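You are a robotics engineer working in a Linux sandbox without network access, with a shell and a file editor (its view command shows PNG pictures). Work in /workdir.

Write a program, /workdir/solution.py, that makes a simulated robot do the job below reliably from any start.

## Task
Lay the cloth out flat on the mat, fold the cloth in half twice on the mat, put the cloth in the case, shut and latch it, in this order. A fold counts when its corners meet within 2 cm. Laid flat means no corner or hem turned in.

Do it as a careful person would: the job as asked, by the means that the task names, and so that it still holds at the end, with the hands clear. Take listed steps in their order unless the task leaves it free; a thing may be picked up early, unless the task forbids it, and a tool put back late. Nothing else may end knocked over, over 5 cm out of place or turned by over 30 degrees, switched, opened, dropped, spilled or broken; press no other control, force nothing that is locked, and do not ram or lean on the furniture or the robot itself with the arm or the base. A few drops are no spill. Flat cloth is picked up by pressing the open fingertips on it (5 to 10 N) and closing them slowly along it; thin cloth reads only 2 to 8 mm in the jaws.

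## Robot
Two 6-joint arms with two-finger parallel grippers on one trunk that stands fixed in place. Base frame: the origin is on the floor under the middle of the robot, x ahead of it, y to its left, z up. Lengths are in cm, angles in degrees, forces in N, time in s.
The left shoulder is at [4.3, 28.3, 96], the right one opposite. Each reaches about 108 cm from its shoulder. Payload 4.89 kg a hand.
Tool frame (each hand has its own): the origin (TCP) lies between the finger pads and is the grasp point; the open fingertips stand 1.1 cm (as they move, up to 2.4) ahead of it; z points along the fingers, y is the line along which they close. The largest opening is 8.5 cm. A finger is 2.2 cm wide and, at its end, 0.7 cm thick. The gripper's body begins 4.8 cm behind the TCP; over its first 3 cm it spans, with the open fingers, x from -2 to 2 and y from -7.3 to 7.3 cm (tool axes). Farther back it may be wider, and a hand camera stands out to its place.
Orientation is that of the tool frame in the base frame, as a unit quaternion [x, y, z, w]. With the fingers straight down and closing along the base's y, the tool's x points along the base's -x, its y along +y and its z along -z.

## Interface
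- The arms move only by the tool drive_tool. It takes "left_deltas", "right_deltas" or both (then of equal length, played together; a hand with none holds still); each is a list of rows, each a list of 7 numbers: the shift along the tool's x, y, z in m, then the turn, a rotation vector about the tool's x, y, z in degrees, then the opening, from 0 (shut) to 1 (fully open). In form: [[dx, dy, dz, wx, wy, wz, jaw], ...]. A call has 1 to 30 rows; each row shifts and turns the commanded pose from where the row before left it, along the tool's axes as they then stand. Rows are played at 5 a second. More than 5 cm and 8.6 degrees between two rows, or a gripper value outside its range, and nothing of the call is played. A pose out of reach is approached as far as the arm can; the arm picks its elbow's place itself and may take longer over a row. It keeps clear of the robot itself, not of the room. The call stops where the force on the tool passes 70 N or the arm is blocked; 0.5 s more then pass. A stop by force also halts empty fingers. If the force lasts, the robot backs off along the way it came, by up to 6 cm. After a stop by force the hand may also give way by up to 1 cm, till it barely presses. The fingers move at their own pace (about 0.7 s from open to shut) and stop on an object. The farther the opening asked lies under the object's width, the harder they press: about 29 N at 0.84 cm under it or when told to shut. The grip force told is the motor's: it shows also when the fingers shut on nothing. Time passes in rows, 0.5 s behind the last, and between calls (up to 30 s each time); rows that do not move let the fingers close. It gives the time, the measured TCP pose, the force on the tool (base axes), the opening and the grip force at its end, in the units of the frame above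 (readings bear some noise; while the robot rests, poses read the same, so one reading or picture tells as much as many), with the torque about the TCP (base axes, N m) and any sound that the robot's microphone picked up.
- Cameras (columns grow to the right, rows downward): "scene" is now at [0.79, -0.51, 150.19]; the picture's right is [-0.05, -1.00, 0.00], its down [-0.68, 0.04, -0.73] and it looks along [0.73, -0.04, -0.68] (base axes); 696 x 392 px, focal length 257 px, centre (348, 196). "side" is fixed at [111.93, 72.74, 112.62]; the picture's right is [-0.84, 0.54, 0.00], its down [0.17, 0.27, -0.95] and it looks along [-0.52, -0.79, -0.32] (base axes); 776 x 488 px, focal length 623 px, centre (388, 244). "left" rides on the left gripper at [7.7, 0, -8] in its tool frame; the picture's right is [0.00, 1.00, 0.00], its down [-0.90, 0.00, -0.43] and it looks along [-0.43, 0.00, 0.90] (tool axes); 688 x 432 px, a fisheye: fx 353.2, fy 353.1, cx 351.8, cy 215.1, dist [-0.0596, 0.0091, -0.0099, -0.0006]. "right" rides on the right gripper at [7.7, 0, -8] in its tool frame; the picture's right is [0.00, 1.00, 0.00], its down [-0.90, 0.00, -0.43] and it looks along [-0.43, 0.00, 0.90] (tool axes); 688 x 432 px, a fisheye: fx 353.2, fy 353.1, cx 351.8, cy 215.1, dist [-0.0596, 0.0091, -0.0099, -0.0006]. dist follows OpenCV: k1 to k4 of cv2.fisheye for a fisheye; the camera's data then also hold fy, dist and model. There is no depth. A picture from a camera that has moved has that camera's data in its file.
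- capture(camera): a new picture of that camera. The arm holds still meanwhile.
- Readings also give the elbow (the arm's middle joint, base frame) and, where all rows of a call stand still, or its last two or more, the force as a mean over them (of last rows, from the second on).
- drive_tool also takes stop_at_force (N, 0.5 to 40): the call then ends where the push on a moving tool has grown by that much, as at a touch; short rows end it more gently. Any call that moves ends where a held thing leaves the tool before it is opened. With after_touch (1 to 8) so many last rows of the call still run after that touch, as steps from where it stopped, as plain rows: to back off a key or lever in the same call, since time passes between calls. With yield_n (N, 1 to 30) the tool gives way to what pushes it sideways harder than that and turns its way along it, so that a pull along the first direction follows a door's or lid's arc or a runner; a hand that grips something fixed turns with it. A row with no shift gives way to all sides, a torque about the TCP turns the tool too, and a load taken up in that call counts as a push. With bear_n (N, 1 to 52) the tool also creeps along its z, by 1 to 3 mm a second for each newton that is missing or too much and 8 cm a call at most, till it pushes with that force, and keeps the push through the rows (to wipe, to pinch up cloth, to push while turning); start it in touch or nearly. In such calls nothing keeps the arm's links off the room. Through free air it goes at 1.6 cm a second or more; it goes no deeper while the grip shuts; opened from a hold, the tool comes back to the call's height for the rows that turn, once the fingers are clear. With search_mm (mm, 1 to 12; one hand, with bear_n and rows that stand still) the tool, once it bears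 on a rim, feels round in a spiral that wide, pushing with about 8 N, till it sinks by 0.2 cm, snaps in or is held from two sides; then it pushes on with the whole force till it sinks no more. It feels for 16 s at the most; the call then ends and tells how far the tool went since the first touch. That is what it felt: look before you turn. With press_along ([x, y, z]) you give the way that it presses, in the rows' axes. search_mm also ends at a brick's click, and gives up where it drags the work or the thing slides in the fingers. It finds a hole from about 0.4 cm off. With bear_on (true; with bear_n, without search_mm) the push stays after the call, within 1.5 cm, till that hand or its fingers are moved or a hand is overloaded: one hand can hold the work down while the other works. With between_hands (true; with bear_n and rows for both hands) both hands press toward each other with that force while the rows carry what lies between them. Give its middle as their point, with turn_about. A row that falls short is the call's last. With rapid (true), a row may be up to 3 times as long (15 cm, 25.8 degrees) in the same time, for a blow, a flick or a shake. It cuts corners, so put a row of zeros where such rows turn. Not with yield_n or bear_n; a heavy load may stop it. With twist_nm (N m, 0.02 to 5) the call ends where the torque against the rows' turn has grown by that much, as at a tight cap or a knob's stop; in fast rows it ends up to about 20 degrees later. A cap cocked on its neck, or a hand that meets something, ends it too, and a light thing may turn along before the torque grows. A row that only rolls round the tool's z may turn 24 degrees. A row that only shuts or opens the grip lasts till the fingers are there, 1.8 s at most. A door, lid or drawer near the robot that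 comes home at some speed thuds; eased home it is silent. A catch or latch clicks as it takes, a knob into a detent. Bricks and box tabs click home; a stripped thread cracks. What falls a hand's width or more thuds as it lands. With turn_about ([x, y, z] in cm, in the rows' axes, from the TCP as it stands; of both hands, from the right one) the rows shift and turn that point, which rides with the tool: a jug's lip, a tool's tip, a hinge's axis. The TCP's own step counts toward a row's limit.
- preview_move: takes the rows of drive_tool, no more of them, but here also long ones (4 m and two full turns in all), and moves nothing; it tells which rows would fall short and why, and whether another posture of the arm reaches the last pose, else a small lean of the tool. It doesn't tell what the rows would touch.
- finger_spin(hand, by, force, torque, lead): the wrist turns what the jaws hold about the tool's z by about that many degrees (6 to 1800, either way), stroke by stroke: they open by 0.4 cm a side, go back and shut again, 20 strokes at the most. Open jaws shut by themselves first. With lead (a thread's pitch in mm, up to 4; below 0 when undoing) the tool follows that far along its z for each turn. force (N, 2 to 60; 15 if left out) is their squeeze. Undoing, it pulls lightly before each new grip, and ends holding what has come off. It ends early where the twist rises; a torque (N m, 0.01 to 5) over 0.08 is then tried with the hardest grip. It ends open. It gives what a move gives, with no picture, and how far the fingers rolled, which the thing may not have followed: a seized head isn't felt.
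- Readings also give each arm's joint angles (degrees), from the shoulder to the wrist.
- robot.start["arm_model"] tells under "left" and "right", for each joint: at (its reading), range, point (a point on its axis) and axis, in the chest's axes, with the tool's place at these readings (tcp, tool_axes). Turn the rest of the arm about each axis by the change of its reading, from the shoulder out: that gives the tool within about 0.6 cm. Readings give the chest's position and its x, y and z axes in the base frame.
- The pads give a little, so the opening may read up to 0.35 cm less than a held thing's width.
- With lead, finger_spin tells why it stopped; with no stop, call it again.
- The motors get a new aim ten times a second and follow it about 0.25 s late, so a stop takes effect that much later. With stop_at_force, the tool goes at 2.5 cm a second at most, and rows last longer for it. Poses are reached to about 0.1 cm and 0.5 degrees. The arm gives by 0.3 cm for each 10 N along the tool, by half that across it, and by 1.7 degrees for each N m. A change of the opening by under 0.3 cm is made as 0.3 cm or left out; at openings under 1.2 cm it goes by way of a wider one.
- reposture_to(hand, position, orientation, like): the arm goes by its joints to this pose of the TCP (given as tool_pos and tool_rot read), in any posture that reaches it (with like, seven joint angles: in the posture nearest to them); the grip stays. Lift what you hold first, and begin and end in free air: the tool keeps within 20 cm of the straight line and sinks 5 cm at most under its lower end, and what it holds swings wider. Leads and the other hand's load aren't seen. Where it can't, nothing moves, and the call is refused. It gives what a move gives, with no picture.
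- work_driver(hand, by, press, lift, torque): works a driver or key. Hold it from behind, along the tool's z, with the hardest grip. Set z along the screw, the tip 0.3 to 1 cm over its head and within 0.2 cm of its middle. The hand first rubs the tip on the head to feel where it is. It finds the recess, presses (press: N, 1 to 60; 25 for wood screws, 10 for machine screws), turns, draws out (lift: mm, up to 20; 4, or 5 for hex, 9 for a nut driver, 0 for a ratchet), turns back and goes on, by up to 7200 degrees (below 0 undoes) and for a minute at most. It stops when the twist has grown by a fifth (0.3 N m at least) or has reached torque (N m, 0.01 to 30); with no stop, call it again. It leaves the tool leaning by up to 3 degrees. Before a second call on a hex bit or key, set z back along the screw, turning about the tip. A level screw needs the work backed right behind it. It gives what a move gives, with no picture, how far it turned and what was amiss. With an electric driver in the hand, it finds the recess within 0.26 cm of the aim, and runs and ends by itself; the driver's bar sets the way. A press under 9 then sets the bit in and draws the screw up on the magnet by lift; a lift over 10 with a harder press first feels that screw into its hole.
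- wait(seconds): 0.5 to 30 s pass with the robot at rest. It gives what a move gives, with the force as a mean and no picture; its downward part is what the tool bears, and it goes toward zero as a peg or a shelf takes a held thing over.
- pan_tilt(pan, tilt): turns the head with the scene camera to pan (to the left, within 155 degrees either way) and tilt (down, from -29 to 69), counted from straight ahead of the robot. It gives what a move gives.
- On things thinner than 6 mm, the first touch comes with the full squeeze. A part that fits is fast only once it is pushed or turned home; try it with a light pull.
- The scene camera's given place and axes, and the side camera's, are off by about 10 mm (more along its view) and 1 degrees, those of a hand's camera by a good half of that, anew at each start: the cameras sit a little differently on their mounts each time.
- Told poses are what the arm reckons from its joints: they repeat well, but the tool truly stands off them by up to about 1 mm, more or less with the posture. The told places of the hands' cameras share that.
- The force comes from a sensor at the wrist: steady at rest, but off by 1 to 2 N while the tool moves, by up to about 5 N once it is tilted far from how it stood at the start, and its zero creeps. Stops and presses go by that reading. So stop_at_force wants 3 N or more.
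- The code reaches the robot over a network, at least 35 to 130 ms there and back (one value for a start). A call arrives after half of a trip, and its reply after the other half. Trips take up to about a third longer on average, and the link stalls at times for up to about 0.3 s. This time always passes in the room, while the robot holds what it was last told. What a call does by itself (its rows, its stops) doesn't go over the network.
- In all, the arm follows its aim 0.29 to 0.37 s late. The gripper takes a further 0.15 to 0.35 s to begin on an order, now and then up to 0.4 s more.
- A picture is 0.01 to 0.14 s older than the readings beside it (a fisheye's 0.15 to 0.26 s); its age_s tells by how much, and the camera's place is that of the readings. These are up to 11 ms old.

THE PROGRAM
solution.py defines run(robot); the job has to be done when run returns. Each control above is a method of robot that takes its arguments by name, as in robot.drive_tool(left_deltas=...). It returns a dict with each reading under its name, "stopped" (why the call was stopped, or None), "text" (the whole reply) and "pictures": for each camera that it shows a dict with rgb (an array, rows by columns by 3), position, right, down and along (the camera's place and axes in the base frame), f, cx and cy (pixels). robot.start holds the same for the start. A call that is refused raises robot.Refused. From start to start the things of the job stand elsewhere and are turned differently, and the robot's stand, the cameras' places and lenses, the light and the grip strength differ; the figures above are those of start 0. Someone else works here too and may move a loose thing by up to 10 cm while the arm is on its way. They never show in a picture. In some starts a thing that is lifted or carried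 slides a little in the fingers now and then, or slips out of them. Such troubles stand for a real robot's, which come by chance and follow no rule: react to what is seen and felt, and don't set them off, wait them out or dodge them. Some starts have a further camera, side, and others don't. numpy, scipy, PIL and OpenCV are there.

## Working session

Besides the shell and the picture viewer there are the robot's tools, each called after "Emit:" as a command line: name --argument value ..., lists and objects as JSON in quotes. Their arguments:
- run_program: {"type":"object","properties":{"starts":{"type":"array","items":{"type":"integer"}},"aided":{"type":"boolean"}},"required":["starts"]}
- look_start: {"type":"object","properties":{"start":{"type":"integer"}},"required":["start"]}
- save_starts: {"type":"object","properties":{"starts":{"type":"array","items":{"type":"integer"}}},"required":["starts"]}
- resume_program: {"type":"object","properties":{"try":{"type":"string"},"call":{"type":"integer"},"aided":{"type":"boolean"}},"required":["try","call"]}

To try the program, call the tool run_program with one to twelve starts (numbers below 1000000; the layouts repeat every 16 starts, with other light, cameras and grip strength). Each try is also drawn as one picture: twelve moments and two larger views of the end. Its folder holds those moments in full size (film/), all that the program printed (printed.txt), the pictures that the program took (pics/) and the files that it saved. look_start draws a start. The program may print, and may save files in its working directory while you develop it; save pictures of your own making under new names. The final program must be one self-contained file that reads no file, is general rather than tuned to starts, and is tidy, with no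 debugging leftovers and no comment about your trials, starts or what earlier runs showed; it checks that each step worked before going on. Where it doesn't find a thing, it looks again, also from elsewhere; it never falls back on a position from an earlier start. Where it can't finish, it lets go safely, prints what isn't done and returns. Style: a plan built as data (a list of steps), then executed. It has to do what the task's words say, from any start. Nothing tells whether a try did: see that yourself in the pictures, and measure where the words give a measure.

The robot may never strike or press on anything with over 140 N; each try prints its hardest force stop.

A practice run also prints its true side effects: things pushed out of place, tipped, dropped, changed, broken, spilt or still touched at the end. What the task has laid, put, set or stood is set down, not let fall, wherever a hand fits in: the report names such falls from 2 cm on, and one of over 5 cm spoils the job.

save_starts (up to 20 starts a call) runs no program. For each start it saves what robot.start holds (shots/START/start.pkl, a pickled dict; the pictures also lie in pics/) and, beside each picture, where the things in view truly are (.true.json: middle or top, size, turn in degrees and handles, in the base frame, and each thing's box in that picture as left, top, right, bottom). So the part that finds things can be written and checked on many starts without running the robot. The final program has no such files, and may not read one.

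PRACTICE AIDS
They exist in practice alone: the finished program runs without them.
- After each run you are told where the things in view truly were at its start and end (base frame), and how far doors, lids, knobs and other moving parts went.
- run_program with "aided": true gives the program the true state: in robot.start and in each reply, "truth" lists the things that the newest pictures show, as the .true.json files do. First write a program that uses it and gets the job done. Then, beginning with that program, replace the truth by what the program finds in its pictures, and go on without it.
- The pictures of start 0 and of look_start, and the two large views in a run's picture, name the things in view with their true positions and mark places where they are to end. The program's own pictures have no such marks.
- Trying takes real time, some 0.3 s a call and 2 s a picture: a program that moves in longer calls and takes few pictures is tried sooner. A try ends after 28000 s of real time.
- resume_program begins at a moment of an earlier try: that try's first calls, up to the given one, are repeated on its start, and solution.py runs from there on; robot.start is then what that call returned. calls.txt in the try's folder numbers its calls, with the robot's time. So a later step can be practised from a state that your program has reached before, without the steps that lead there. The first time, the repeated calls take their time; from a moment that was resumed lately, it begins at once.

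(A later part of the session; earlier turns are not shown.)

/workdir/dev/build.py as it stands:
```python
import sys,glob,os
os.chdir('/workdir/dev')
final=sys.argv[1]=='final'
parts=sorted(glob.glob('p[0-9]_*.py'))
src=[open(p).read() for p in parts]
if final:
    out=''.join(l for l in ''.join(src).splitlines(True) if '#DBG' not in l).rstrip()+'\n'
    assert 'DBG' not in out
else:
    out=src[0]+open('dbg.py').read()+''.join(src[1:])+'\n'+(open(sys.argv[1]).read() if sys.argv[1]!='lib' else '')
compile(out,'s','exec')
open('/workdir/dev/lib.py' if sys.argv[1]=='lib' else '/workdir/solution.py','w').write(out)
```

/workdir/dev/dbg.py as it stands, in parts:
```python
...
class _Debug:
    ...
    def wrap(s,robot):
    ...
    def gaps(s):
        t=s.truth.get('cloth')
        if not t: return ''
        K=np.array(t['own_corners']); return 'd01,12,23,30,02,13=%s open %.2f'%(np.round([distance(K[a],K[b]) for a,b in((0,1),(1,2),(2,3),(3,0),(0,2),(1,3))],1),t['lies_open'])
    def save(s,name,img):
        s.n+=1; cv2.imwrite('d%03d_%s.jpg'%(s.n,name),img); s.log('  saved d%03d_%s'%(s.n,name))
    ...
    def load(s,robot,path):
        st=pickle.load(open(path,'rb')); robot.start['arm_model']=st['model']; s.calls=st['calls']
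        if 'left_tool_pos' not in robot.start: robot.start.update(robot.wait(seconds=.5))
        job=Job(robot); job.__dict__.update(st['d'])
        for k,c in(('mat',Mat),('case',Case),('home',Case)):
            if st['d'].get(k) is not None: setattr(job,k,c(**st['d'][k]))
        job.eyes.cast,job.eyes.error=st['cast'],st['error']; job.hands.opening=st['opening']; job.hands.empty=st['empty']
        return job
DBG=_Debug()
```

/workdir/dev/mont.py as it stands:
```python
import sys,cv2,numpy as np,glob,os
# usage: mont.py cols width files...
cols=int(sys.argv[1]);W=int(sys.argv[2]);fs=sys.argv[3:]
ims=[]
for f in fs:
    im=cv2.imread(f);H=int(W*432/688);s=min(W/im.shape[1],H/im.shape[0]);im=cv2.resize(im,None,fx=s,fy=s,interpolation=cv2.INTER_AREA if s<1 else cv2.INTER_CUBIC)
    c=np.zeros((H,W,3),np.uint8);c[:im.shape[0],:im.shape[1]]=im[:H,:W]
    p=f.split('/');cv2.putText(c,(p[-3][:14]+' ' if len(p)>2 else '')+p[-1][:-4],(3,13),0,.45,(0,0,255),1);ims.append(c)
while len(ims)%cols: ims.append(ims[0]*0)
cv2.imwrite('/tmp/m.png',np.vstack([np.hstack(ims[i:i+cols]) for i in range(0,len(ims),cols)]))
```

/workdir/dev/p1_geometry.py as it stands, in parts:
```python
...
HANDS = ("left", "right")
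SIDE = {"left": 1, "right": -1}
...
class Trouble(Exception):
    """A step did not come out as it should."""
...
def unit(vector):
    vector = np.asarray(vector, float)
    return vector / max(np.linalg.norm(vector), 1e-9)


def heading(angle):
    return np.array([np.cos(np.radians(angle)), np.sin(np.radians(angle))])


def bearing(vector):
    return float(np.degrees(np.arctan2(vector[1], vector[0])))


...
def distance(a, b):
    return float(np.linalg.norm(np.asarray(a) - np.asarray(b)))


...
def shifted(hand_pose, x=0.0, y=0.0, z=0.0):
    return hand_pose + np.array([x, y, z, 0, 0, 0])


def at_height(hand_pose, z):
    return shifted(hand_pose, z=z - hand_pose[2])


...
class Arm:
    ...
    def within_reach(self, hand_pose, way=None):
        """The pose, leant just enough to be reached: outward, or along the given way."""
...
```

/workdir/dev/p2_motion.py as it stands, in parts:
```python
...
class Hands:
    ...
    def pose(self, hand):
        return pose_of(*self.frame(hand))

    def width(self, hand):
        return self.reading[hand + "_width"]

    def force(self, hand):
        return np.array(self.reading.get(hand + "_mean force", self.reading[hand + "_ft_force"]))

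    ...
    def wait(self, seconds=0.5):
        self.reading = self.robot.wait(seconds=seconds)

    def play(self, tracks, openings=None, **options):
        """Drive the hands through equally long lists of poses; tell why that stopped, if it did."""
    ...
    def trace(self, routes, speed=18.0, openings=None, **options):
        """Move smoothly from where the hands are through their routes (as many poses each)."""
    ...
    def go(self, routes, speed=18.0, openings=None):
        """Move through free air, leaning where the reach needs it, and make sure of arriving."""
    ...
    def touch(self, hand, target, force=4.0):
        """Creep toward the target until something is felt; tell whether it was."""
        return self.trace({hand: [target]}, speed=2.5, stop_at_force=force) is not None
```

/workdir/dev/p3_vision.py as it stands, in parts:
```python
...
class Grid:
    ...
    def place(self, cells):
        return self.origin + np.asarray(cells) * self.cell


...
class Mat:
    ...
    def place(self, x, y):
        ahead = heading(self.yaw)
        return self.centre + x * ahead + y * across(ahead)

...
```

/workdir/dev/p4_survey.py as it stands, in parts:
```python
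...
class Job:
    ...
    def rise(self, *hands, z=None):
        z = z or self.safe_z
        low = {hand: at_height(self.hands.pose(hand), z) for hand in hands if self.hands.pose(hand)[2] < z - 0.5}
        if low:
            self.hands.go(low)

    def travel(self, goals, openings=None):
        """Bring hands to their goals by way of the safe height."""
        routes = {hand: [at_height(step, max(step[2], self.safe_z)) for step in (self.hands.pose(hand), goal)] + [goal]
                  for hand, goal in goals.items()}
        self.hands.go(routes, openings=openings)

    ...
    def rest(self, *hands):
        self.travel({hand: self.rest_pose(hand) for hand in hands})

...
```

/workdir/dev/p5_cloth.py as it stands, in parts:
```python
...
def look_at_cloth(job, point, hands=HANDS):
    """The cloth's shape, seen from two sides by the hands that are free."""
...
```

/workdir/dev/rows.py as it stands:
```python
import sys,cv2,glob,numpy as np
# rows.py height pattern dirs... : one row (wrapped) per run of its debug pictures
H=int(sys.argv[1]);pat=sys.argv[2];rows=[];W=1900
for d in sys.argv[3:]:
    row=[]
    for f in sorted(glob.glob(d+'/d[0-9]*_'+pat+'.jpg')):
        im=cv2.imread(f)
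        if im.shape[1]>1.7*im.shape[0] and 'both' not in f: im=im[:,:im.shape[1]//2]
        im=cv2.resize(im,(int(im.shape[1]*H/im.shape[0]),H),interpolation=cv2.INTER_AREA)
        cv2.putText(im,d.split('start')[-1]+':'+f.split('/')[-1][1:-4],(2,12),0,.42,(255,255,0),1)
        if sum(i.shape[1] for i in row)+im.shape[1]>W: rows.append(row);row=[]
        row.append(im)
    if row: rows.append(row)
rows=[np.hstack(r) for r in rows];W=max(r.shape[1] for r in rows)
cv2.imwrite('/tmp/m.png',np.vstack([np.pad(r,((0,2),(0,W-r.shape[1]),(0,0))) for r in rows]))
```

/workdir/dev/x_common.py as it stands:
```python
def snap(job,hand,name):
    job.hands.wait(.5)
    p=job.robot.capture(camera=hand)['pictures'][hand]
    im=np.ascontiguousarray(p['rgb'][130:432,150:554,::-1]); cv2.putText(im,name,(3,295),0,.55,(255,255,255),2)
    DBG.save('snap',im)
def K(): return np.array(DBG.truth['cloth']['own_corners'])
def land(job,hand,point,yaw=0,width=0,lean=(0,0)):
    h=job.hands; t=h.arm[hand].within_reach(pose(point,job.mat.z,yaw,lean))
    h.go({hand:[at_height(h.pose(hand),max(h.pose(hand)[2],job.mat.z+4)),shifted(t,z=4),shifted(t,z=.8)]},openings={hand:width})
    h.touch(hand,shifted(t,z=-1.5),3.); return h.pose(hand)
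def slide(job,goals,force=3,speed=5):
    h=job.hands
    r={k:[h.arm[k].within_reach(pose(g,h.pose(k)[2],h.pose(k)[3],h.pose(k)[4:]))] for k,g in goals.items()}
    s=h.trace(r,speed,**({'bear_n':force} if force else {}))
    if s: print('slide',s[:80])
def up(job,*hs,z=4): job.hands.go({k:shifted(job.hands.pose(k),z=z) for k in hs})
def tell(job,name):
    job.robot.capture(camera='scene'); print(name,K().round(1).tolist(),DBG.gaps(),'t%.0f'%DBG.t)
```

```bash
cd /workdir/dev; cat >> x_common.py <<'E'
def hover(job,goals,z=4,width=0):
    h=job.hands
    r={}
    for k,(p,yaw) in goals.items():
        t=pose(p,job.mat.z+z,yaw); r[k]=[at_height(h.pose(k),max(h.pose(k)[2],job.mat.z+z)),t]
    h.go(r,openings=dict.fromkeys(goals,width))
def down(job,k,press=0):
    h=job.hands; h.go({k:at_height(h.pose(k),job.mat.z+.8)}); h.touch(k,at_height(h.pose(k),job.mat.z-1.5),3.)
    if press: h.trace({k:[shifted(h.pose(k),z=-press)]},2)
E
cat x_common.py - > e13.py <<'E'
def run(robot):
    robot=DBG.wrap(robot)
    job=DBG.load(robot,'/workdir/runs/010_start9/state_survey.pkl'); h=job.hands
    try:
        tell(job,'0'); k=K()[:,:2]
        job.travel({'left':pose(k[3],job.mat.z+6),'right':pose(k[0],job.mat.z+6)})
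        p=k[0]+4*unit(k[2]-k[0]); q=k[3]+4*unit(k[1]-k[3])
        hover(job,{'left':(q,0),'right':(p,0)}); down(job,'left'); down(job,'right')
        r=distance(p,q)-.5; q2=np.array([89.5,10.7]); a0=bearing(p-q)
        h.trace({'left':[pose(q+s*(q2-q),h.pose('left')[2]) for s in(.33,.66,1)],'right':[h.arm['right'].within_reach(pose(q+s*(q2-q)+r*heading(a0+s*(-90-a0)),h.pose('right')[2])) for s in(.33,.66,1)]},4,bear_n=3)
        up(job,'left','right'); tell(job,'moved')
        k=K()[:,:2]; c=k[0]+k[2]-k[3]; u=unit(c-k[3])
        hover(job,{'left':(k[3]+8*u,0),'right':(c-10*u,wrap(bearing(u)-180))}); down(job,'left',.15); down(job,'right')
        snap(job,'right','before'); print(h.force('left'),h.force('right'))
        slide(job,{'right':c-3*u},2); snap(job,'right','mid'); tell(job,'mid')
        slide(job,{'right':c+2*u},2); up(job,'left','right'); snap(job,'right','after'); tell(job,'wiped')
        k=K()[:,:2]; c=k[2]; u=unit(c-k[0])
        hover(job,{'right':(k[0]+8*u,0),'left':(c-9*u,wrap(bearing(u)-180))}); down(job,'right',.15); down(job,'left')
        slide(job,{'left':c+2*u},2); up(job,'left','right'); snap(job,'left','after'); tell(job,'wiped')
        job.rise(*HANDS); look_at_cloth(job,K()[:,:2].mean(0))
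    except Trouble as e: print(e)
E
python3 build.py e13.py
```

```text
(no output)
```

Emit:
resume_program --try "012_start9" --call 295 --aided true

```text
start 9: the program ran to its end; ended at 614 s after 43 calls; force stops 0; side effects: none; picture: runs/016_start9/film.png
truly, at the start (base frame, cm): cloth middle [74.1, 30.3, 75.8], its own corners [[79.9, 36.4, 74.1], [78.1, 28.0, 74.1], [64.4, 23.9, 74.1], [77.8, 30.4, 77.0]], 24% lying open; mat top [81.0, 0.0, 74.2], turned -90.0 degrees; case top [87.2, -32.0, 74.4], turned 165.0 degrees; case lid middle [83.7, -44.7, 88.7], turned to 112.0 degrees (shut 0.0, open 112.0); case middle [87.3, -31.6, 76.9], turned 165.0 degrees; case latch middle [90.2, -21.1, 78.4], turned to 75.0 degrees (shut 0.0, open 75.0)
truly, at the end (base frame, cm): cloth middle [72.4, 0.8, 74.5], its own corners [[85.0, -13.6, 74.5], [62.4, -9.6, 74.9], [59.2, 14.3, 75.8], [85.5, 11.3, 74.3]], 85% lying open; mat top [81.0, 0.0, 74.2], turned -90.0 degrees; case top [87.2, -32.0, 74.4], turned 165.0 degrees; case latch middle [90.2, -21.1, 78.4], turned to 75.0 degrees (shut 0.0, open 75.0); case lid middle [83.7, -44.7, 88.7], turned to 112.0 degrees (shut 0.0, open 112.0)
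truly, parts that move: case lid turns from 0 (shut) to 112 (open) degrees: 112 at the start, 112 to 112 on the way, 112 at the end; case latch turns from 0 (shut) to 75 (open) degrees: 75 at the start, 75 to 75 on the way, 75 at the end
0 [[81.8, -12.0, 74.6], [61.1, -2.4, 75.4], [63.0, 19.9, 76.0], [88.9, 13.6, 74.3]] d01,12,23,30,02,13=[22.8 22.4 26.7 26.6 37.1 32.1] open 0.98 t0
moved [[91.8, -12.8, 74.3], [69.7, -7.0, 75.5], [66.3, 14.8, 76.2], [90.8, 12.1, 74.3]] d01,12,23,30,02,13=[22.9 22.1 24.7 24.9 37.6 28.5] open 0.94 t575
[-0.69  0.27  0.11] [0.53 0.7  0.53]
mid [[90.1, -13.0, 74.3], [64.8, -11.3, 75.0], [65.9, 13.1, 76.2], [90.1, 11.9, 74.3]] d01,12,23,30,02,13=[25.4 24.5 24.3 24.9 35.6 34.3] open 0.95 t587
wiped [[87.8, -14.2, 74.3], [64.4, -11.5, 74.3], [64.5, 10.7, 76.2], [87.8, 9.8, 74.3]] d01,12,23,30,02,13=[23.6 22.3 23.4 24.  34.2 31.6] open 0.85 t592
wiped [[85.0, -13.6, 74.5], [62.4, -9.6, 74.9], [59.2, 14.3, 75.8], [85.5, 11.3, 74.3]] d01,12,23,30,02,13=[23.  24.1 26.5 24.9 38.  31.2] open 0.85 t606
```

```bash
cd /workdir/runs; python3 ../dev/rows.py 280 '*' 016_start9; grep bear 016_start9/log.txt | tail -3 | cut -c1-200; tail -1 016_start9/calls.txt
```

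```text
[65 587s]   drive {'bear_n': 2} l [85.   6.6 74.2 -0.1 -0.1  0. ] w0.00 F[-1.1 -0.2 -0.2] | r [69.5 -8.  74.2 43.1  0.2  0.2] w0.00 F[1.8 3.1 2.1]  
[69 591s]   drive {'bear_n': 2} l [85.   6.6 74.2 -0.1 -0.1  0.1] w0.00 F[-1.2  0.2 -0.1] | r [ 65.9 -11.5  74.3  43.1   0.2   0.2] w0.00 F[1.6 2.4 1.9]  
[80 605s]   drive {'bear_n': 2} l [ 63.2  12.1  74.2 -46.7   0.2  -0.3] w0.00 F[ 0.3 -2.2  3.5] | r [82.3 -8.3 74.2  0.3  0.1 -0.3] w0.00 F[-0.4  1.   0.6]  
338 614.1 s capture
```

View /tmp/m.png

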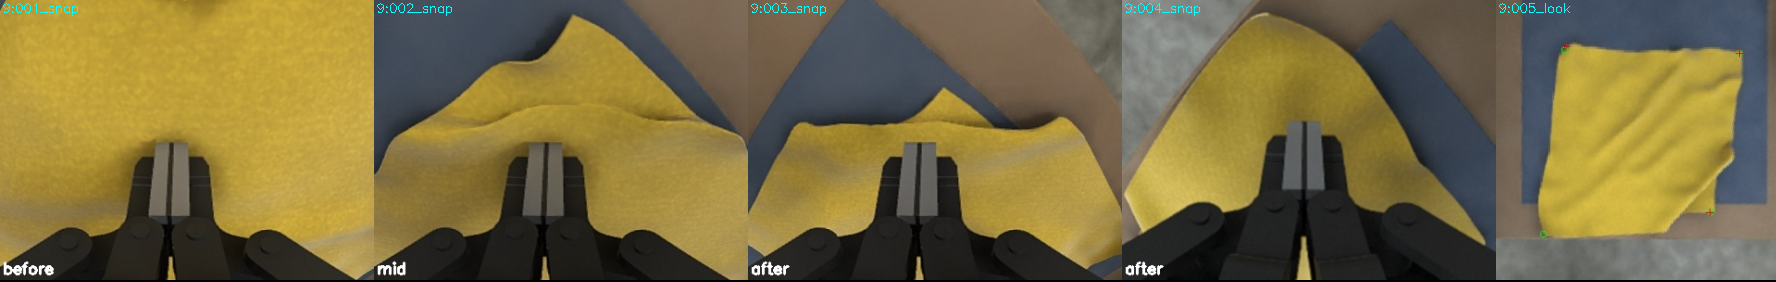

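```bash
cd /workdir/runs; grep drive 016_start9/log.txt | sed -n 9,32p | cut -c1-190
```

```text
[57 578s]   drive  l [85.   6.5 78.2 -0.1  0.   0.1] w0.00 F[-0.4  0.1 -0.2] | r [74.6 -3.1 78.2 43.1  0.1  0.1] w0.00 F[ 0.3  1.  -0.2]  
[58 579s]   drive  l [85.   6.6 74.9 -0.1 -0.1  0.1] w0.00 F[-0.1  0.1  0.8] | r [74.6 -3.1 78.2 43.1  0.1  0.1] w0.00 F[ 0.2  0.9 -0.3]  
[59 580s]   drive {'stop_at_force': 3.0} l [85.   6.6 74.2 -0.1 -0.1  0.1] w0.00 F[-1.3  0.5  1.6] | r [74.6 -3.1 78.2 43.1  0.1  0.1] w0.00 F[-0.3  0.6 -0.2] stopped in row 5 (left hand): t
[60 581s]   drive  l [85.   6.6 74.2 -0.1 -0.1  0.1] w0.00 F[-1.   0.5  2. ] | r [74.6 -3.1 78.2 43.1  0.1  0.1] w0.00 F[0.  0.9 0. ]  
[61 582s]   drive  l [85.   6.6 74.2 -0.1 -0.1  0.1] w0.00 F[-1.5  0.5  2.5] | r [74.6 -3.1 74.9 43.1  0.1  0. ] w0.00 F[0.2 1.1 0.5]  
[62 584s]   drive {'stop_at_force': 3.0} l [85.   6.6 74.2 -0.1 -0.1  0.1] w0.00 F[-0.5  0.4  0.7] | r [74.6 -3.1 74.2 43.1  0.1  0. ] w0.00 F[0.5 0.5 0.7] stopped in row 5 (right hand): the
[65 587s]   drive {'bear_n': 2} l [85.   6.6 74.2 -0.1 -0.1  0. ] w0.00 F[-1.1 -0.2 -0.2] | r [69.5 -8.  74.2 43.1  0.2  0.2] w0.00 F[1.8 3.1 2.1]  
[69 591s]   drive {'bear_n': 2} l [85.   6.6 74.2 -0.1 -0.1  0.1] w0.00 F[-1.2  0.2 -0.1] | r [ 65.9 -11.5  74.3  43.1   0.2   0.2] w0.00 F[1.6 2.4 1.9]  
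[70 592s]   drive  l [85.   6.6 78.2 -0.1  0.   0.1] w0.00 F[-1.5 -0.6 -0.6] | r [ 65.8 -11.5  78.2  43.1   0.1   0.1] w0.00 F[ 0.   0.8 -0.3]  
[74 596s]   drive  l [ 70.7   4.1  78.1 -46.7   0.2  -0.2] w0.00 F[-1.1  0.4  0.2] | r [82.3 -8.3 78.2  0.3  0.1 -0.3] w0.00 F[-0.9  0.8 -0.3]  
[75 597s]   drive  l [ 70.7   4.1  78.1 -46.7   0.2  -0.2] w0.00 F[-0.8  0.2  0. ] | r [82.3 -8.3 75.   0.3  0.1 -0.3] w0.00 F[ 0.2  0.7 -0.2]  
[76 598s]   drive {'stop_at_force': 3.0} l [ 70.7   4.1  78.1 -46.7   0.2  -0.2] w0.00 F[-0.8  0.2 -0.1] | r [82.3 -8.3 74.2  0.3  0.1 -0.3] w0.00 F[0.2 0.7 0.8] stopped in row 5 (right hand
[77 599s]   drive  l [ 70.7   4.1  78.1 -46.7   0.2  -0.2] w0.00 F[-0.8  0.2 -0.2] | r [82.3 -8.3 74.2  0.3  0.1 -0.3] w0.00 F[-0.4  0.5  2.9]  
[78 600s]   drive  l [ 70.7   4.1  75.  -46.7   0.2  -0.2] w0.00 F[-0.6  0.5  0.3] | r [82.3 -8.3 74.2  0.3  0.1 -0.3] w0.00 F[-0.1  0.5  3.2]  
[79 602s]   drive {'stop_at_force': 3.0} l [ 70.6   4.1  74.2 -46.7   0.2  -0.2] w0.00 F[-1.2 -0.1  0.6] | r [82.3 -8.3 74.2  0.3  0.1 -0.3] w0.00 F[0.6 0.9 1.1] stopped in row 5 (left hand)
[80 605s]   drive {'bear_n': 2} l [ 63.2  12.1  74.2 -46.7   0.2  -0.3] w0.00 F[ 0.3 -2.2  3.5] | r [82.3 -8.3 74.2  0.3  0.1 -0.3] w0.00 F[-0.4  1.   0.6]  
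[81 606s]   drive  l [ 63.2  12.2  78.1 -46.6   0.2  -0.2] w0.00 F[-0.9  0.5 -0.3] | r [82.3 -8.3 78.2  0.3  0.1 -0.3] w0.00 F[ 0.1  1.6 -1. ]  
[85 610s]   drive  l [ 63.2  12.2 103.2 -46.6   0.2  -0.2] w0.00 F[-0.5  0.3 -0.6] | r [ 82.3  -8.4 103.2   0.3   0.9  -0.1] w0.00 F[-0.2  1.3 -0.5]  
[86 613s]   drive  l [ 67.7  13.6 112.1   0.    0.2  -0.1] w8.53 F[-0.8  0.4 -0.6] | r [ 67.6 -12.5 112.   -0.2   0.3   0.3] w8.53 F[ 0.1  1.  -0.3]  
```

```bash
cd /workdir/dev; cat x_common.py - > e14.py <<'E'
def full(job,hand,name):
    job.hands.wait(.5)
    DBG.save(name,np.ascontiguousarray(job.robot.capture(camera=hand)['pictures'][hand]['rgb'][:,:,::-1]))
def run(robot):
    robot=DBG.wrap(robot)
    job=DBG.load(robot,'/workdir/runs/010_start9/state_survey.pkl'); h=job.hands
    try:
        tell(job,'0'); k=K()[:,:2]; job.rest('right')
        job.travel({'left':pose(k[2]+(-3,1),job.mat.z+4,0,(40,0))}); full(job,'left','a')
        h.go({'left':pose(k[2]+(0,3),job.mat.z+4,-90,(0,-40))}); full(job,'left','b')
        u=unit(k[2]-k[0])
        hover(job,{'left':(k[2]-3*u,wrap(bearing(u)-180))}); down(job,'left'); full(job,'left','c'); tell(job,'pressed')
        up(job,'left'); hover(job,{'left':(k[2]-.7*u,wrap(bearing(u)-180))}); down(job,'left',.2); tell(job,'pressed tip'); up(job,'left'); full(job,'left','d'); tell(job,'after')
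    except Trouble as e: print(e)
E
python3 build.py e14.py
```

```text
(no output)
```

Emit:
resume_program --try "012_start9" --call 295 --aided true

```text
start 9: the program ran to its end; ended at 589 s after 24 calls; force stops 0; side effects: none; picture: runs/017_start9/film.png
truly, at the start (base frame, cm): cloth middle [74.1, 30.3, 75.8], its own corners [[79.9, 36.4, 74.1], [78.1, 28.0, 74.1], [64.4, 23.9, 74.1], [77.8, 30.4, 77.0]], 24% lying open; mat top [81.0, 0.0, 74.2], turned -90.0 degrees; case top [87.2, -32.0, 74.4], turned 165.0 degrees; case lid middle [83.7, -44.7, 88.7], turned to 112.0 degrees (shut 0.0, open 112.0); case middle [87.3, -31.6, 76.9], turned 165.0 degrees; case latch middle [90.2, -21.1, 78.4], turned to 75.0 degrees (shut 0.0, open 75.0)
truly, at the end (base frame, cm): cloth middle [72.3, 4.6, 74.3], its own corners [[81.8, -12.0, 74.6], [61.1, -2.4, 75.4], [62.8, 20.5, 74.7], [88.9, 13.6, 74.3]], 98% lying open; mat top [81.0, 0.0, 74.2], turned -90.0 degrees; case top [87.2, -32.0, 74.4], turned 165.0 degrees; case lid middle [83.7, -44.7, 88.7], turned to 112.0 degrees (shut 0.0, open 112.0)
truly, parts that move: case lid turns from 0 (shut) to 112 (open) degrees: 112 at the start, 112 to 112 on the way, 112 at the end; case latch turns from 0 (shut) to 75 (open) degrees: 75 at the start, 75 to 75 on the way, 75 at the end
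0 [[81.8, -12.0, 74.6], [61.1, -2.4, 75.4], [63.0, 19.9, 76.0], [88.9, 13.6, 74.3]] d01,12,23,30,02,13=[22.8 22.4 26.7 26.6 37.1 32.1] open 0.98 t0
pressed [[81.8, -12.0, 74.6], [61.1, -2.4, 75.4], [63.1, 19.8, 76.3], [88.9, 13.6, 74.3]] d01,12,23,30,02,13=[22.8 22.3 26.6 26.6 36.9 32.1] open 0.98 t579
pressed tip [[81.8, -12.0, 74.6], [61.1, -2.4, 75.4], [62.9, 20.6, 74.1], [88.9, 13.6, 74.3]] d01,12,23,30,02,13=[22.8 23.1 26.9 26.6 37.7 32.1] open 0.98 t586
after [[81.8, -12.0, 74.6], [61.1, -2.4, 75.4], [62.8, 20.5, 74.7], [88.9, 13.6, 74.3]] d01,12,23,30,02,13=[22.8 23.  27.  26.6 37.6 32.1] open 0.98 t587
```

```bash
cd /workdir/runs; python3 ../dev/mont.py 2 800 017_start9/d0*jpg
```

```text
(no output)
```

View /tmp/m.png

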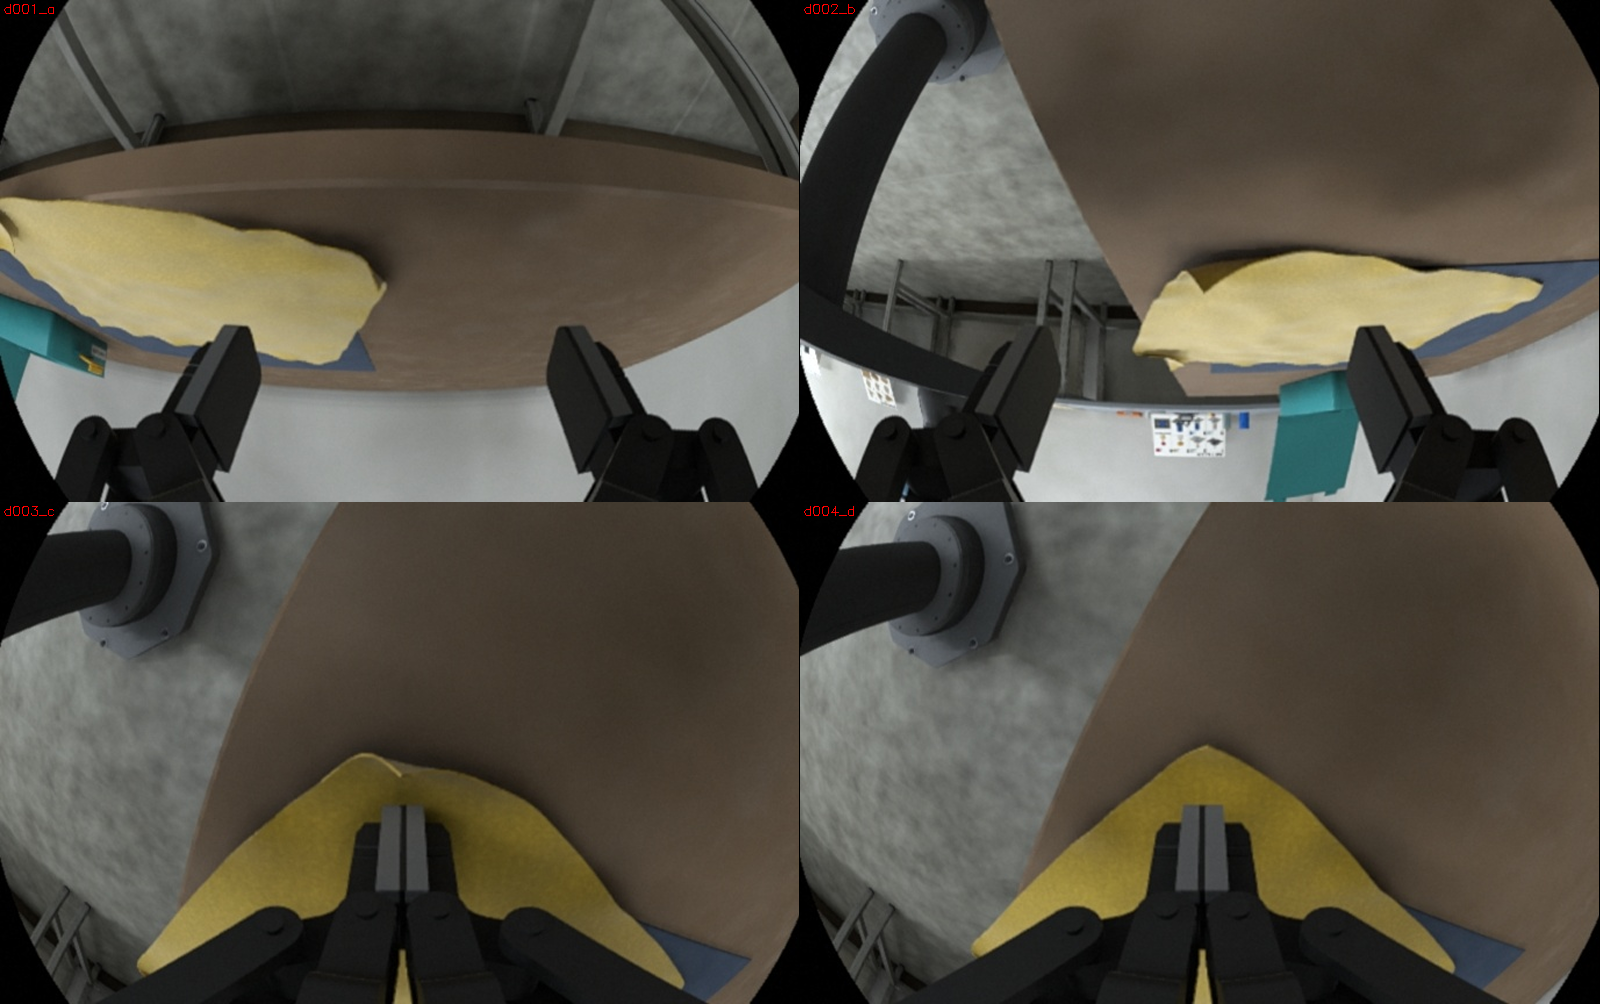

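```bash
cd /workdir/dev; tail -1 ../runs/017_start9/calls.txt; cat >> x_common.py <<'E'
def jiggle(d,shift,n): return [d+np.append(np.asarray(shift)*(i+1)/n,[0]*4)+np.array([.01*(i%2),0,0,0,0,0]) for i in range(n)]
def close_on(job,hand,point,yaw,width,force,shift=(0,0),rate=.45):
    h=job.hands; t=h.arm[hand].within_reach(pose(point,job.mat.z,yaw),heading(yaw))
    h.go({hand:[at_height(h.pose(hand),max(h.pose(hand)[2],job.mat.z+4)),shifted(t,z=4),shifted(t,z=.9)]},openings={hand:width})
    h.touch(hand,shifted(t,z=-1.5),3.5); d=h.pose(hand)
    h.play({hand:[d]*2},bear_n=force); d=h.pose(hand)
    n=int(np.ceil(width/rate)); tr=jiggle(d,shift,n)
    h.play({hand:tr+tr[-1:]},{hand:[*np.linspace(width,0,n+1)[1:],0]},bear_n=force)
    w=h.width(hand); h.trace({hand:[shifted(h.pose(hand),z=1.5)]},6)
    return w,h.width(hand)
def open_on(job,hand,width,force,shift=(0,0),rate=.4):
    h=job.hands; down(job,hand); d=h.pose(hand)
    h.play({hand:[d]*2},bear_n=force); d=h.pose(hand)
    n=int(np.ceil(width/rate)); tr=jiggle(d,shift,n)
    h.play({hand:tr+tr[-1:]},{hand:[*np.linspace(0,width,n+1)[1:],width]},bear_n=force)
def corner(i):
    k=K()[:,:2]; return k[i],unit(k[(i+2)%4]-k[i])
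def near_yaw(a,b): return b+wrap(a-b,180)
E
cat x_common.py - > e15.py <<'E'
def cycle(job,hand,i,kind,inset,width,force,name):
    h=job.hands; c,u=corner(i); p=c+inset*u
    yaw=near_yaw(bearing(u)+(90 if kind=='L' else 0),0)
    w=close_on(job,hand,p,yaw,width,force,-u*0 if kind=='X' else u*width/2)
    snap(job,hand,'%s %s %.1f/%.1f w%.2f'%(name,kind,inset,width,w[1])); print(name,kind,inset,width,force,np.round(w,2))
    if w[1]<.08: return
    d=h.pose(hand); h.go({hand:[shifted(d,*(2*u),z=6),shifted(d,*(-.5*u),z=0)]},10)
    open_on(job,hand,width+.6,10,(0,0) if kind=='X' else -u*(width/2+.3))
    snap(job,hand,name+' opened'); up(job,hand); snap(job,hand,name+' up'); print('  ',K()[i],DBG.gaps())

def run(robot):
    robot=DBG.wrap(robot)
    job=DBG.load(robot,'/workdir/runs/010_start9/state_survey.pkl'); h=job.hands; h.opening['left']=0
    try:
        tell(job,'0'); k=K()[:,:2]
        cycle(job,'left',2,'X',2.6,3.0,10,'a')
        cycle(job,'left',3,'L',3.6,4.0,10,'b')
        job.rest('left'); job.travel({'right':pose(k[0],job.mat.z+6)})
        cycle(job,'right',0,'X',3.4,4.0,10,'c')
        job.rise(*HANDS); look_at_cloth(job,K()[:,:2].mean(0))
    except Trouble as e: print(e)
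E
python3 build.py e15.py
```

```text
319 588.6 s capture
```

Emit:
resume_program --try "017_start9" --call 319 --aided true

```text
start 9: the program ran to its end; ended at 683 s after 59 calls; force stops 0; side effects: none; picture: runs/018_start9/film.png
truly, at the start (base frame, cm): cloth middle [74.1, 30.3, 75.8], its own corners [[79.9, 36.4, 74.1], [78.1, 28.0, 74.1], [64.4, 23.9, 74.1], [77.8, 30.4, 77.0]], 24% lying open; mat top [81.0, 0.0, 74.2], turned -90.0 degrees; case top [87.2, -32.0, 74.4], turned 165.0 degrees; case lid middle [83.7, -44.7, 88.7], turned to 112.0 degrees (shut 0.0, open 112.0); case middle [87.3, -31.6, 76.9], turned 165.0 degrees; case latch middle [90.2, -21.1, 78.4], turned to 75.0 degrees (shut 0.0, open 75.0)
truly, at the end (base frame, cm): cloth middle [72.5, 4.6, 74.5], its own corners [[82.0, -12.3, 74.9], [62.6, -1.7, 75.3], [62.6, 21.4, 74.7], [85.5, 11.8, 74.3]], 89% lying open; mat top [81.0, 0.0, 74.2], turned -90.0 degrees; case top [87.2, -32.0, 74.4], turned 165.0 degrees; case latch middle [90.2, -21.1, 78.4], turned to 75.0 degrees (shut 0.0, open 75.0)
truly, parts that move: case lid turns from 0 (shut) to 112 (open) degrees: 112 at the start, 112 to 112 on the way, 112 at the end; case latch turns from 0 (shut) to 75 (open) degrees: 75 at the start, 75 to 75 on the way, 75 at the end
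0 [[81.8, -12.0, 74.6], [61.1, -2.4, 75.4], [62.8, 20.5, 74.7], [88.9, 13.6, 74.3]] d01,12,23,30,02,13=[22.8 23.  27.  26.6 37.6 32.1] open 0.98 t0
a X 2.6 3.0 10 [0.72 0.2 ]
   [62.3 21.6 74.5] d01,12,23,30,02,13=[22.8 22.9 25.9 27.2 38.6 30.4] open 0.91
b L 3.6 4.0 10 [0.16 0.16]
   [85.1 12.7 74.3] d01,12,23,30,02,13=[22.8 22.8 24.5 24.7 38.6 27.5] open 0.92
c X 3.4 4.0 10 [0.2 0.2]
   [ 82.  -12.3  74.9] d01,12,23,30,02,13=[22.1 23.1 24.8 24.4 38.9 26.6] open 0.89
```

```bash
cd /workdir/runs; python3 ../dev/rows.py 280 '*' 018_start9; grep bear 018_start9/log.txt | cut -c1-150
```

```text
[50 593s]   drive {'bear_n': 10} l [ 64.2  18.3  74.  -59.7  -0.1  -0.1] w3.04 F[-2.1  0.7  9.5] | r [ 51.9 -35.9 109.2   0.1   0.   -0.1] w8.53 F[-0.
[51 601s]   drive {'bear_n': 10} l [ 63.6  18.   74.1 -59.7  -0.6  -0.4] w0.72 F[-15.9  -6.5  10.4] | r [ 51.9 -36.  109.1   0.1   0.   -0.1] w8.53 F[
[58 610s]   drive {'bear_n': 10} l [ 63.9  18.7  74.2 -59.8   0.3  -0.4] w0.20 F[-3.3  1.7  9.5] | r [ 51.9 -35.9 109.1   0.1   0.   -0.1] w8.53 F[ 0.
[59 613s]   drive {'bear_n': 10} l [ 64.   18.8  73.9 -59.9   0.3   0.2] w3.69 F[-1.1  0.4  9.3] | r [ 51.9 -35.9 109.1   0.1   0.   -0.1] w8.53 F[ 0.
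[67 623s]   drive {'bear_n': 10} l [ 84.3  13.   74.1 -58.    0.1   0.1] w4.08 F[-3.8  2.4 10.9] | r [ 51.9 -35.9 109.1   0.1   0.   -0.1] w8.53 F[ 0.
[68 626s]   drive {'bear_n': 10} l [ 82.9  12.1  74.2 -58.2   0.5   0.2] w0.16 F[4.8 3.2 9.3] | r [ 51.9 -35.9 109.1   0.1   0.   -0.1] w8.53 F[0.8 1.
[75 634s]   drive {'bear_n': 10} l [ 83.   12.1  74.2 -58.1   0.4   0.2] w0.16 F[-1.5  0.8  7.6] | r [ 51.9 -35.9 109.1   0.1   0.   -0.1] w8.53 F[0.7
[76 638s]   drive {'bear_n': 10} l [ 84.8  13.2  73.9 -58.3  -0.5  -0.5] w4.72 F[-6.3 -2.7  9.7] | r [ 51.9 -35.9 109.1   0.1   0.   -0.1] w8.53 F[0.7
[86 658s]   drive {'bear_n': 10} l [ 51.8  35.9 109.1   0.3   0.1  -0.2] w4.60 F[-0.2 -0.3 -0.6] | r [ 80.1  -8.9  74.1 -59.7   0.2   0. ] w4.08 F[-1.
[87 661s]   drive {'bear_n': 10} l [ 51.8  35.9 109.1   0.3   0.1  -0.2] w4.60 F[-0.2 -0.3 -0.3] | r [ 80.1  -8.9  74.2 -59.7   0.4   0. ] w0.20 F[-0.
[94 669s]   drive {'bear_n': 10} l [ 51.8  35.9 109.1   0.3   0.1  -0.2] w4.60 F[-0.  -0.3 -0.4] | r [ 80.3  -9.2  74.2 -59.7   0.3  -0. ] w0.20 F[-2.
[95 673s]   drive {'bear_n': 10} l [ 51.8  35.9 109.1   0.3   0.1  -0.2] w4.60 F[ 0.  -0.4 -0.3] | r [ 80.3  -9.2  73.8 -59.7   0.1   0.1] w4.80 F[-2.
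```

View /tmp/m.png

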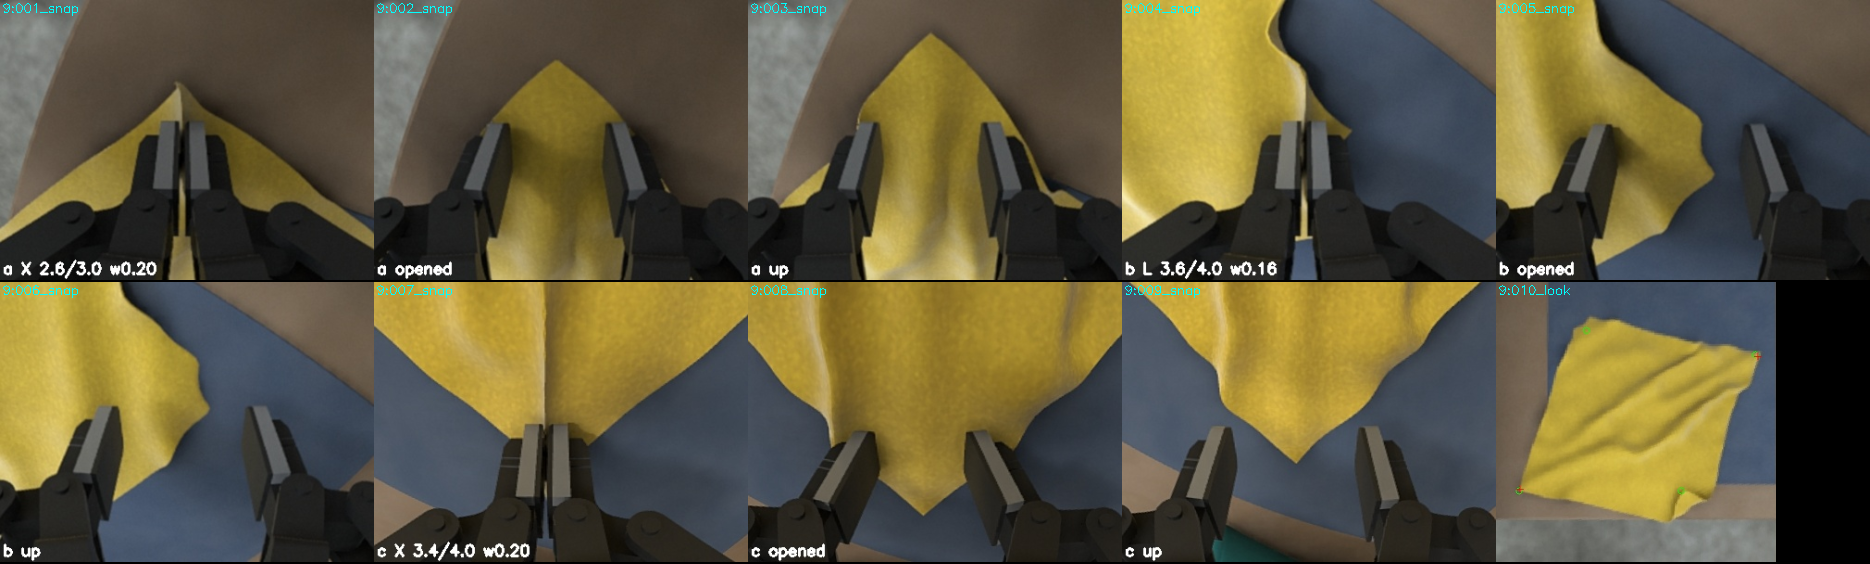

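```bash
cd /workdir/dev; cat >> x_common.py <<'E'
def stretch(job,most=8,force=3):
    h=job.hands; a,b=h.pose('left'),h.pose('right'); u=unit((a-b)[:2])
    s=h.trace({'left':[shifted(a,*(most*u))],'right':[shifted(b,*(-most*u))]},2.5,stop_at_force=force)
    print('stretch %.1f -> %.1f'%(distance(a[:2],b[:2]),distance(h.pose('left')[:2],h.pose('right')[:2])),h.width('left'),h.width('right'),(s or'')[:60],h.force('left'),h.force('right'))
def open_both(job,width,force,rate=.4):
    h=job.hands
    for k in HANDS: down(job,k)
    h.play({k:[h.pose(k)]*2 for k in HANDS},bear_n=force)
    n=int(np.ceil(width/rate)); tr={k:jiggle(h.pose(k),(0,0),n) for k in HANDS}
    h.play({k:t+t[-1:] for k,t in tr.items()},dict.fromkeys(HANDS,[*np.linspace(0,width,n+1)[1:],width]),bear_n=force)
def scene(job,name):
    DBG.save('scene',np.ascontiguousarray(job.robot.capture(camera='scene')['pictures']['scene']['rgb'][40:300,190:500,::-1]))
E
cat x_common.py - > e16.py <<'E'
def run(robot):
    robot=DBG.wrap(robot)
    job=DBG.load(robot,'/workdir/runs/010_start9/state_survey.pkl'); h=job.hands; h.opening['left']=0; m=job.mat
    try:
        tell(job,'0'); k=K()[:,:2]
        job.travel({'left':pose(k[3],job.mat.z+6),'right':pose(k[0],job.mat.z+6)})
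        c,u=corner(3); print(close_on(job,'left',c+2.8*u,near_yaw(bearing(u),45),3.2,10))
        h.go({'left':shifted(h.pose('left'),*(2*unit(k[0]-k[3])))}); tell(job,'1')
        c,u=corner(0); print(close_on(job,'right',c+2.8*u,near_yaw(bearing(u),-45),3.2,10))
        def both(x,z,span): return {k:pose(m.place(x,SIDE[k]*span/2),m.z+z,45*SIDE[k]) for k in HANDS}
        def follow(steps,span,v): h.go({k:[both(x,z,span)[k] for x,z in steps] for k in HANDS},v)
        follow([(0,14),(-14,27),(-20,28)],19,14); scene(job,''); stretch(job); scene(job,''); tell(job,'hang')
        span=distance(h.pose('left')[:2],h.pose('right')[:2])
        follow([(-18,24),(0,7),(8,2),(11.5,1)],span,9); tell(job,'laid'); scene(job,'')
        open_both(job,3.8,10); up(job,*HANDS); snap(job,'left','');snap(job,'right',''); tell(job,'open')
        job.rise(*HANDS); look_at_cloth(job,K()[:,:2].mean(0))
    except Trouble as e: print(e)
E
python3 build.py e16.py
```

```text
(no output)
```

Emit:
resume_program --try "017_start9" --call 319 --aided true

```text
start 9: the program ran to its end; ended at 663 s after 39 calls; force stops 0; side effects: none; picture: runs/019_start9/film.png
truly, at the start (base frame, cm): cloth middle [74.1, 30.3, 75.8], its own corners [[79.9, 36.4, 74.1], [78.1, 28.0, 74.1], [64.4, 23.9, 74.1], [77.8, 30.4, 77.0]], 24% lying open; mat top [81.0, 0.0, 74.2], turned -90.0 degrees; case top [87.2, -32.0, 74.4], turned 165.0 degrees; case lid middle [83.7, -44.7, 88.7], turned to 112.0 degrees (shut 0.0, open 112.0); case middle [87.3, -31.6, 76.9], turned 165.0 degrees; case latch middle [90.2, -21.1, 78.4], turned to 75.0 degrees (shut 0.0, open 75.0)
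truly, at the end (base frame, cm): cloth middle [75.8, -14.9, 75.4], its own corners [[95.3, -18.1, 75.1], [70.0, -20.6, 76.8], [68.2, -6.5, 75.7], [68.9, -20.3, 75.0]], 31% lying open; mat top [81.0, 0.0, 74.2], turned -90.0 degrees; case top [86.6, -32.9, 74.4], turned 166.0 degrees; case lid middle [83.4, -45.8, 88.7], turned to 112.0 degrees (shut 0.0, open 112.0); case latch middle [89.3, -22.0, 78.4], turned to 72.9 degrees (shut 0.0, open 75.0); case middle [86.7, -32.5, 76.9], turned 166.0 degrees
truly, parts that move: case lid turns from 0 (shut) to 112 (open) degrees: 112 at the start, 112 to 112 on the way, 112 at the end; case latch turns from 0 (shut) to 75 (open) degrees: 75 at the start, 72.9 to 75 on the way, 72.9 at the end
0 [[81.8, -12.0, 74.6], [61.1, -2.4, 75.4], [62.8, 20.5, 74.7], [88.9, 13.6, 74.3]] d01,12,23,30,02,13=[22.8 23.  27.  26.6 37.6 32.1] open 0.98 t0
(0.0, 0.0)
1 [[82.0, -11.7, 74.6], [61.3, -2.1, 75.4], [63.7, 20.5, 75.3], [89.2, 14.2, 74.3]] d01,12,23,30,02,13=[22.8 22.7 26.3 26.9 37.  32.3] open 0.97 t605
(0.2, 0.2)
stretch 19.1 -> 35.0 0.0 0.2  [-0.5 -0.1 -0.5] [-0.3  1.2  0.2]
hang [[63.0, -19.5, 103.3], [56.8, -21.2, 82.0], [65.7, -4.7, 76.1], [59.4, -20.3, 80.6]] d01,12,23,30,02,13=[22.2 19.7 17.4 23.  31.1  3.1] open 0.15 t625
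laid [[94.2, -19.5, 76.4], [70.0, -20.7, 76.8], [68.2, -6.5, 75.7], [69.0, -20.3, 75.0]] d01,12,23,30,02,13=[24.2 14.4 13.8 25.3 29.1  2.1] open 0.30 t631
open [[95.3, -18.1, 75.1], [70.0, -20.6, 76.8], [68.2, -6.5, 75.7], [68.9, -20.3, 75.0]] d01,12,23,30,02,13=[25.5 14.3 13.8 26.5 29.5  2.1] open 0.31 t654
```

```bash
cd /workdir/runs; python3 ../dev/rows.py 280 '*' 019_start9;  tail -1 019_start9/calls.txt
```

```text
358 663.0 s capture
```

```bash
cd /workdir/dev; grep -E "bear|stop_at" ../runs/019_start9/log.txt | cut -c1-170; cat >> x_common.py <<'E'
def xpinch(job,hand,i,yaw0,sizes=((2.8,3.2),(3.5,4.4),(4.2,5.6),(4.8,6.6))):
    for inset,width in sizes:
        job.robot.capture(camera='scene'); c,u=corner(i)
        w=close_on(job,hand,c+inset*u,near_yaw(bearing(u),yaw0),width,10); print('xpinch',i,inset,width,np.round(w,2))
        if w[1]>.08: return width
    raise Trouble('no hold')
E
python3 - <<'E'
s=open('e16.py').read(); s=s[s.index('def run('):]
s=s.replace("c,u=corner(3); print(close_on(job,'left',c+2.8*u,near_yaw(bearing(u),45),3.2,10))","xpinch(job,'left',3,45,((3.5,4.4),(4.2,5.6),(4.8,6.6)))")
s=s.replace("c,u=corner(0); print(close_on(job,'right',c+2.8*u,near_yaw(bearing(u),-45),3.2,10))","xpinch(job,'right',0,-45)").replace('19,14','17,14').replace('open_both(job,3.8,10)','open_both(job,4.8,10)')
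open('e16.py','w').write(open('x_common.py').read()+s)
E
python3 build.py e16.py
```

```text
[50 599s]   drive {'stop_at_force': 3.5} l [86.5 12.2 74.2 30.  -0.   0.1] w3.20 F[-1.5  0.2  2.3] | r [ 81.8 -12.   80.2   0.1   0.   -0.1] w8.53 F[0.2 0.5 0.1] stopped 
[51 600s]   drive {'bear_n': 10} l [86.5 12.2 74.1 30.   0.1  0. ] w3.20 F[-2.8  0.5  7.3] | r [ 81.8 -12.   80.2   0.1   0.   -0.1] w8.53 F[0.2 0.7 0.1]  
[52 603s]   drive {'bear_n': 10} l [86.5 12.2 74.2 29.9 -0.   0.1] w0.00 F[-3.1  0.6  9.9] | r [ 81.8 -12.   80.2   0.1   0.   -0.1] w8.53 F[0.3 0.7 0.4]  
[57 610s]   drive {'stop_at_force': 3.5} l [85.9 10.3 75.1 29.9 -0.2  0.2] w0.00 F[-0.6  0.5 -0.5] | r [ 80.6  -9.3  74.2 -60.5  -0.2  -0. ] w3.20 F[-0.6  0.6  2.5] stopp
[58 611s]   drive {'bear_n': 10} l [85.9 10.3 75.2 29.9 -0.2  0.2] w0.00 F[-0.5  0.4 -0.3] | r [ 80.6  -9.3  74.2 -60.2   0.1  -0.1] w3.25 F[-1.8  0.3  6.5]  
[59 615s]   drive {'bear_n': 10} l [85.9 10.3 75.2 29.9 -0.2  0.2] w0.00 F[-0.6  0.2 -0.3] | r [ 80.7  -9.2  74.2 -60.3   0.3   0.1] w0.20 F[-0.7  0.   9.8]  
[63 625s]   drive {'stop_at_force': 3} l [ 61.   17.5 102.2  45.1  -0.1  -0. ] w0.00 F[-0.5 -0.1 -0.5] | r [ 60.9 -17.5 102.1 -44.9   0.1   0.2] w0.20 F[-0.3  1.2  0.2]  
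[70 634s]   drive {'stop_at_force': 3.0} l [92.5 17.3 74.1 45.1 -0.1 -0. ] w0.00 F[-0.3  0.4  0.5] | r [ 92.3 -17.7  75.1 -44.9   0.1   0.2] w0.20 F[-0.1  0.1 -0.1] stopp
[72 636s]   drive {'stop_at_force': 3.0} l [92.5 17.3 74.1 45.1 -0.1 -0. ] w0.00 F[-0.4  0.5  0. ] | r [ 92.3 -17.7  75.1 -44.9   0.    0.1] w0.20 F[0.1 0.5 1.1] stopped 
[73 637s]   drive {'bear_n': 10} l [92.5 17.3 74.1 45.1 -0.1 -0.1] w0.00 F[-2.7  1.   7.7] | r [ 92.3 -17.8  75.1 -44.9   0.2  -0.3] w0.20 F[-0.9  0.3  7.7]  
[74 653s]   drive {'bear_n': 10} l [92.6 17.3 73.8 45.2  0.2 -0.2] w3.92 F[ 0.1 -0.4  9.7] | r [ 92.3 -17.5  75.  -45.   -0.2  -0.5] w3.76 F[3.9 6.5 9.2]  
```

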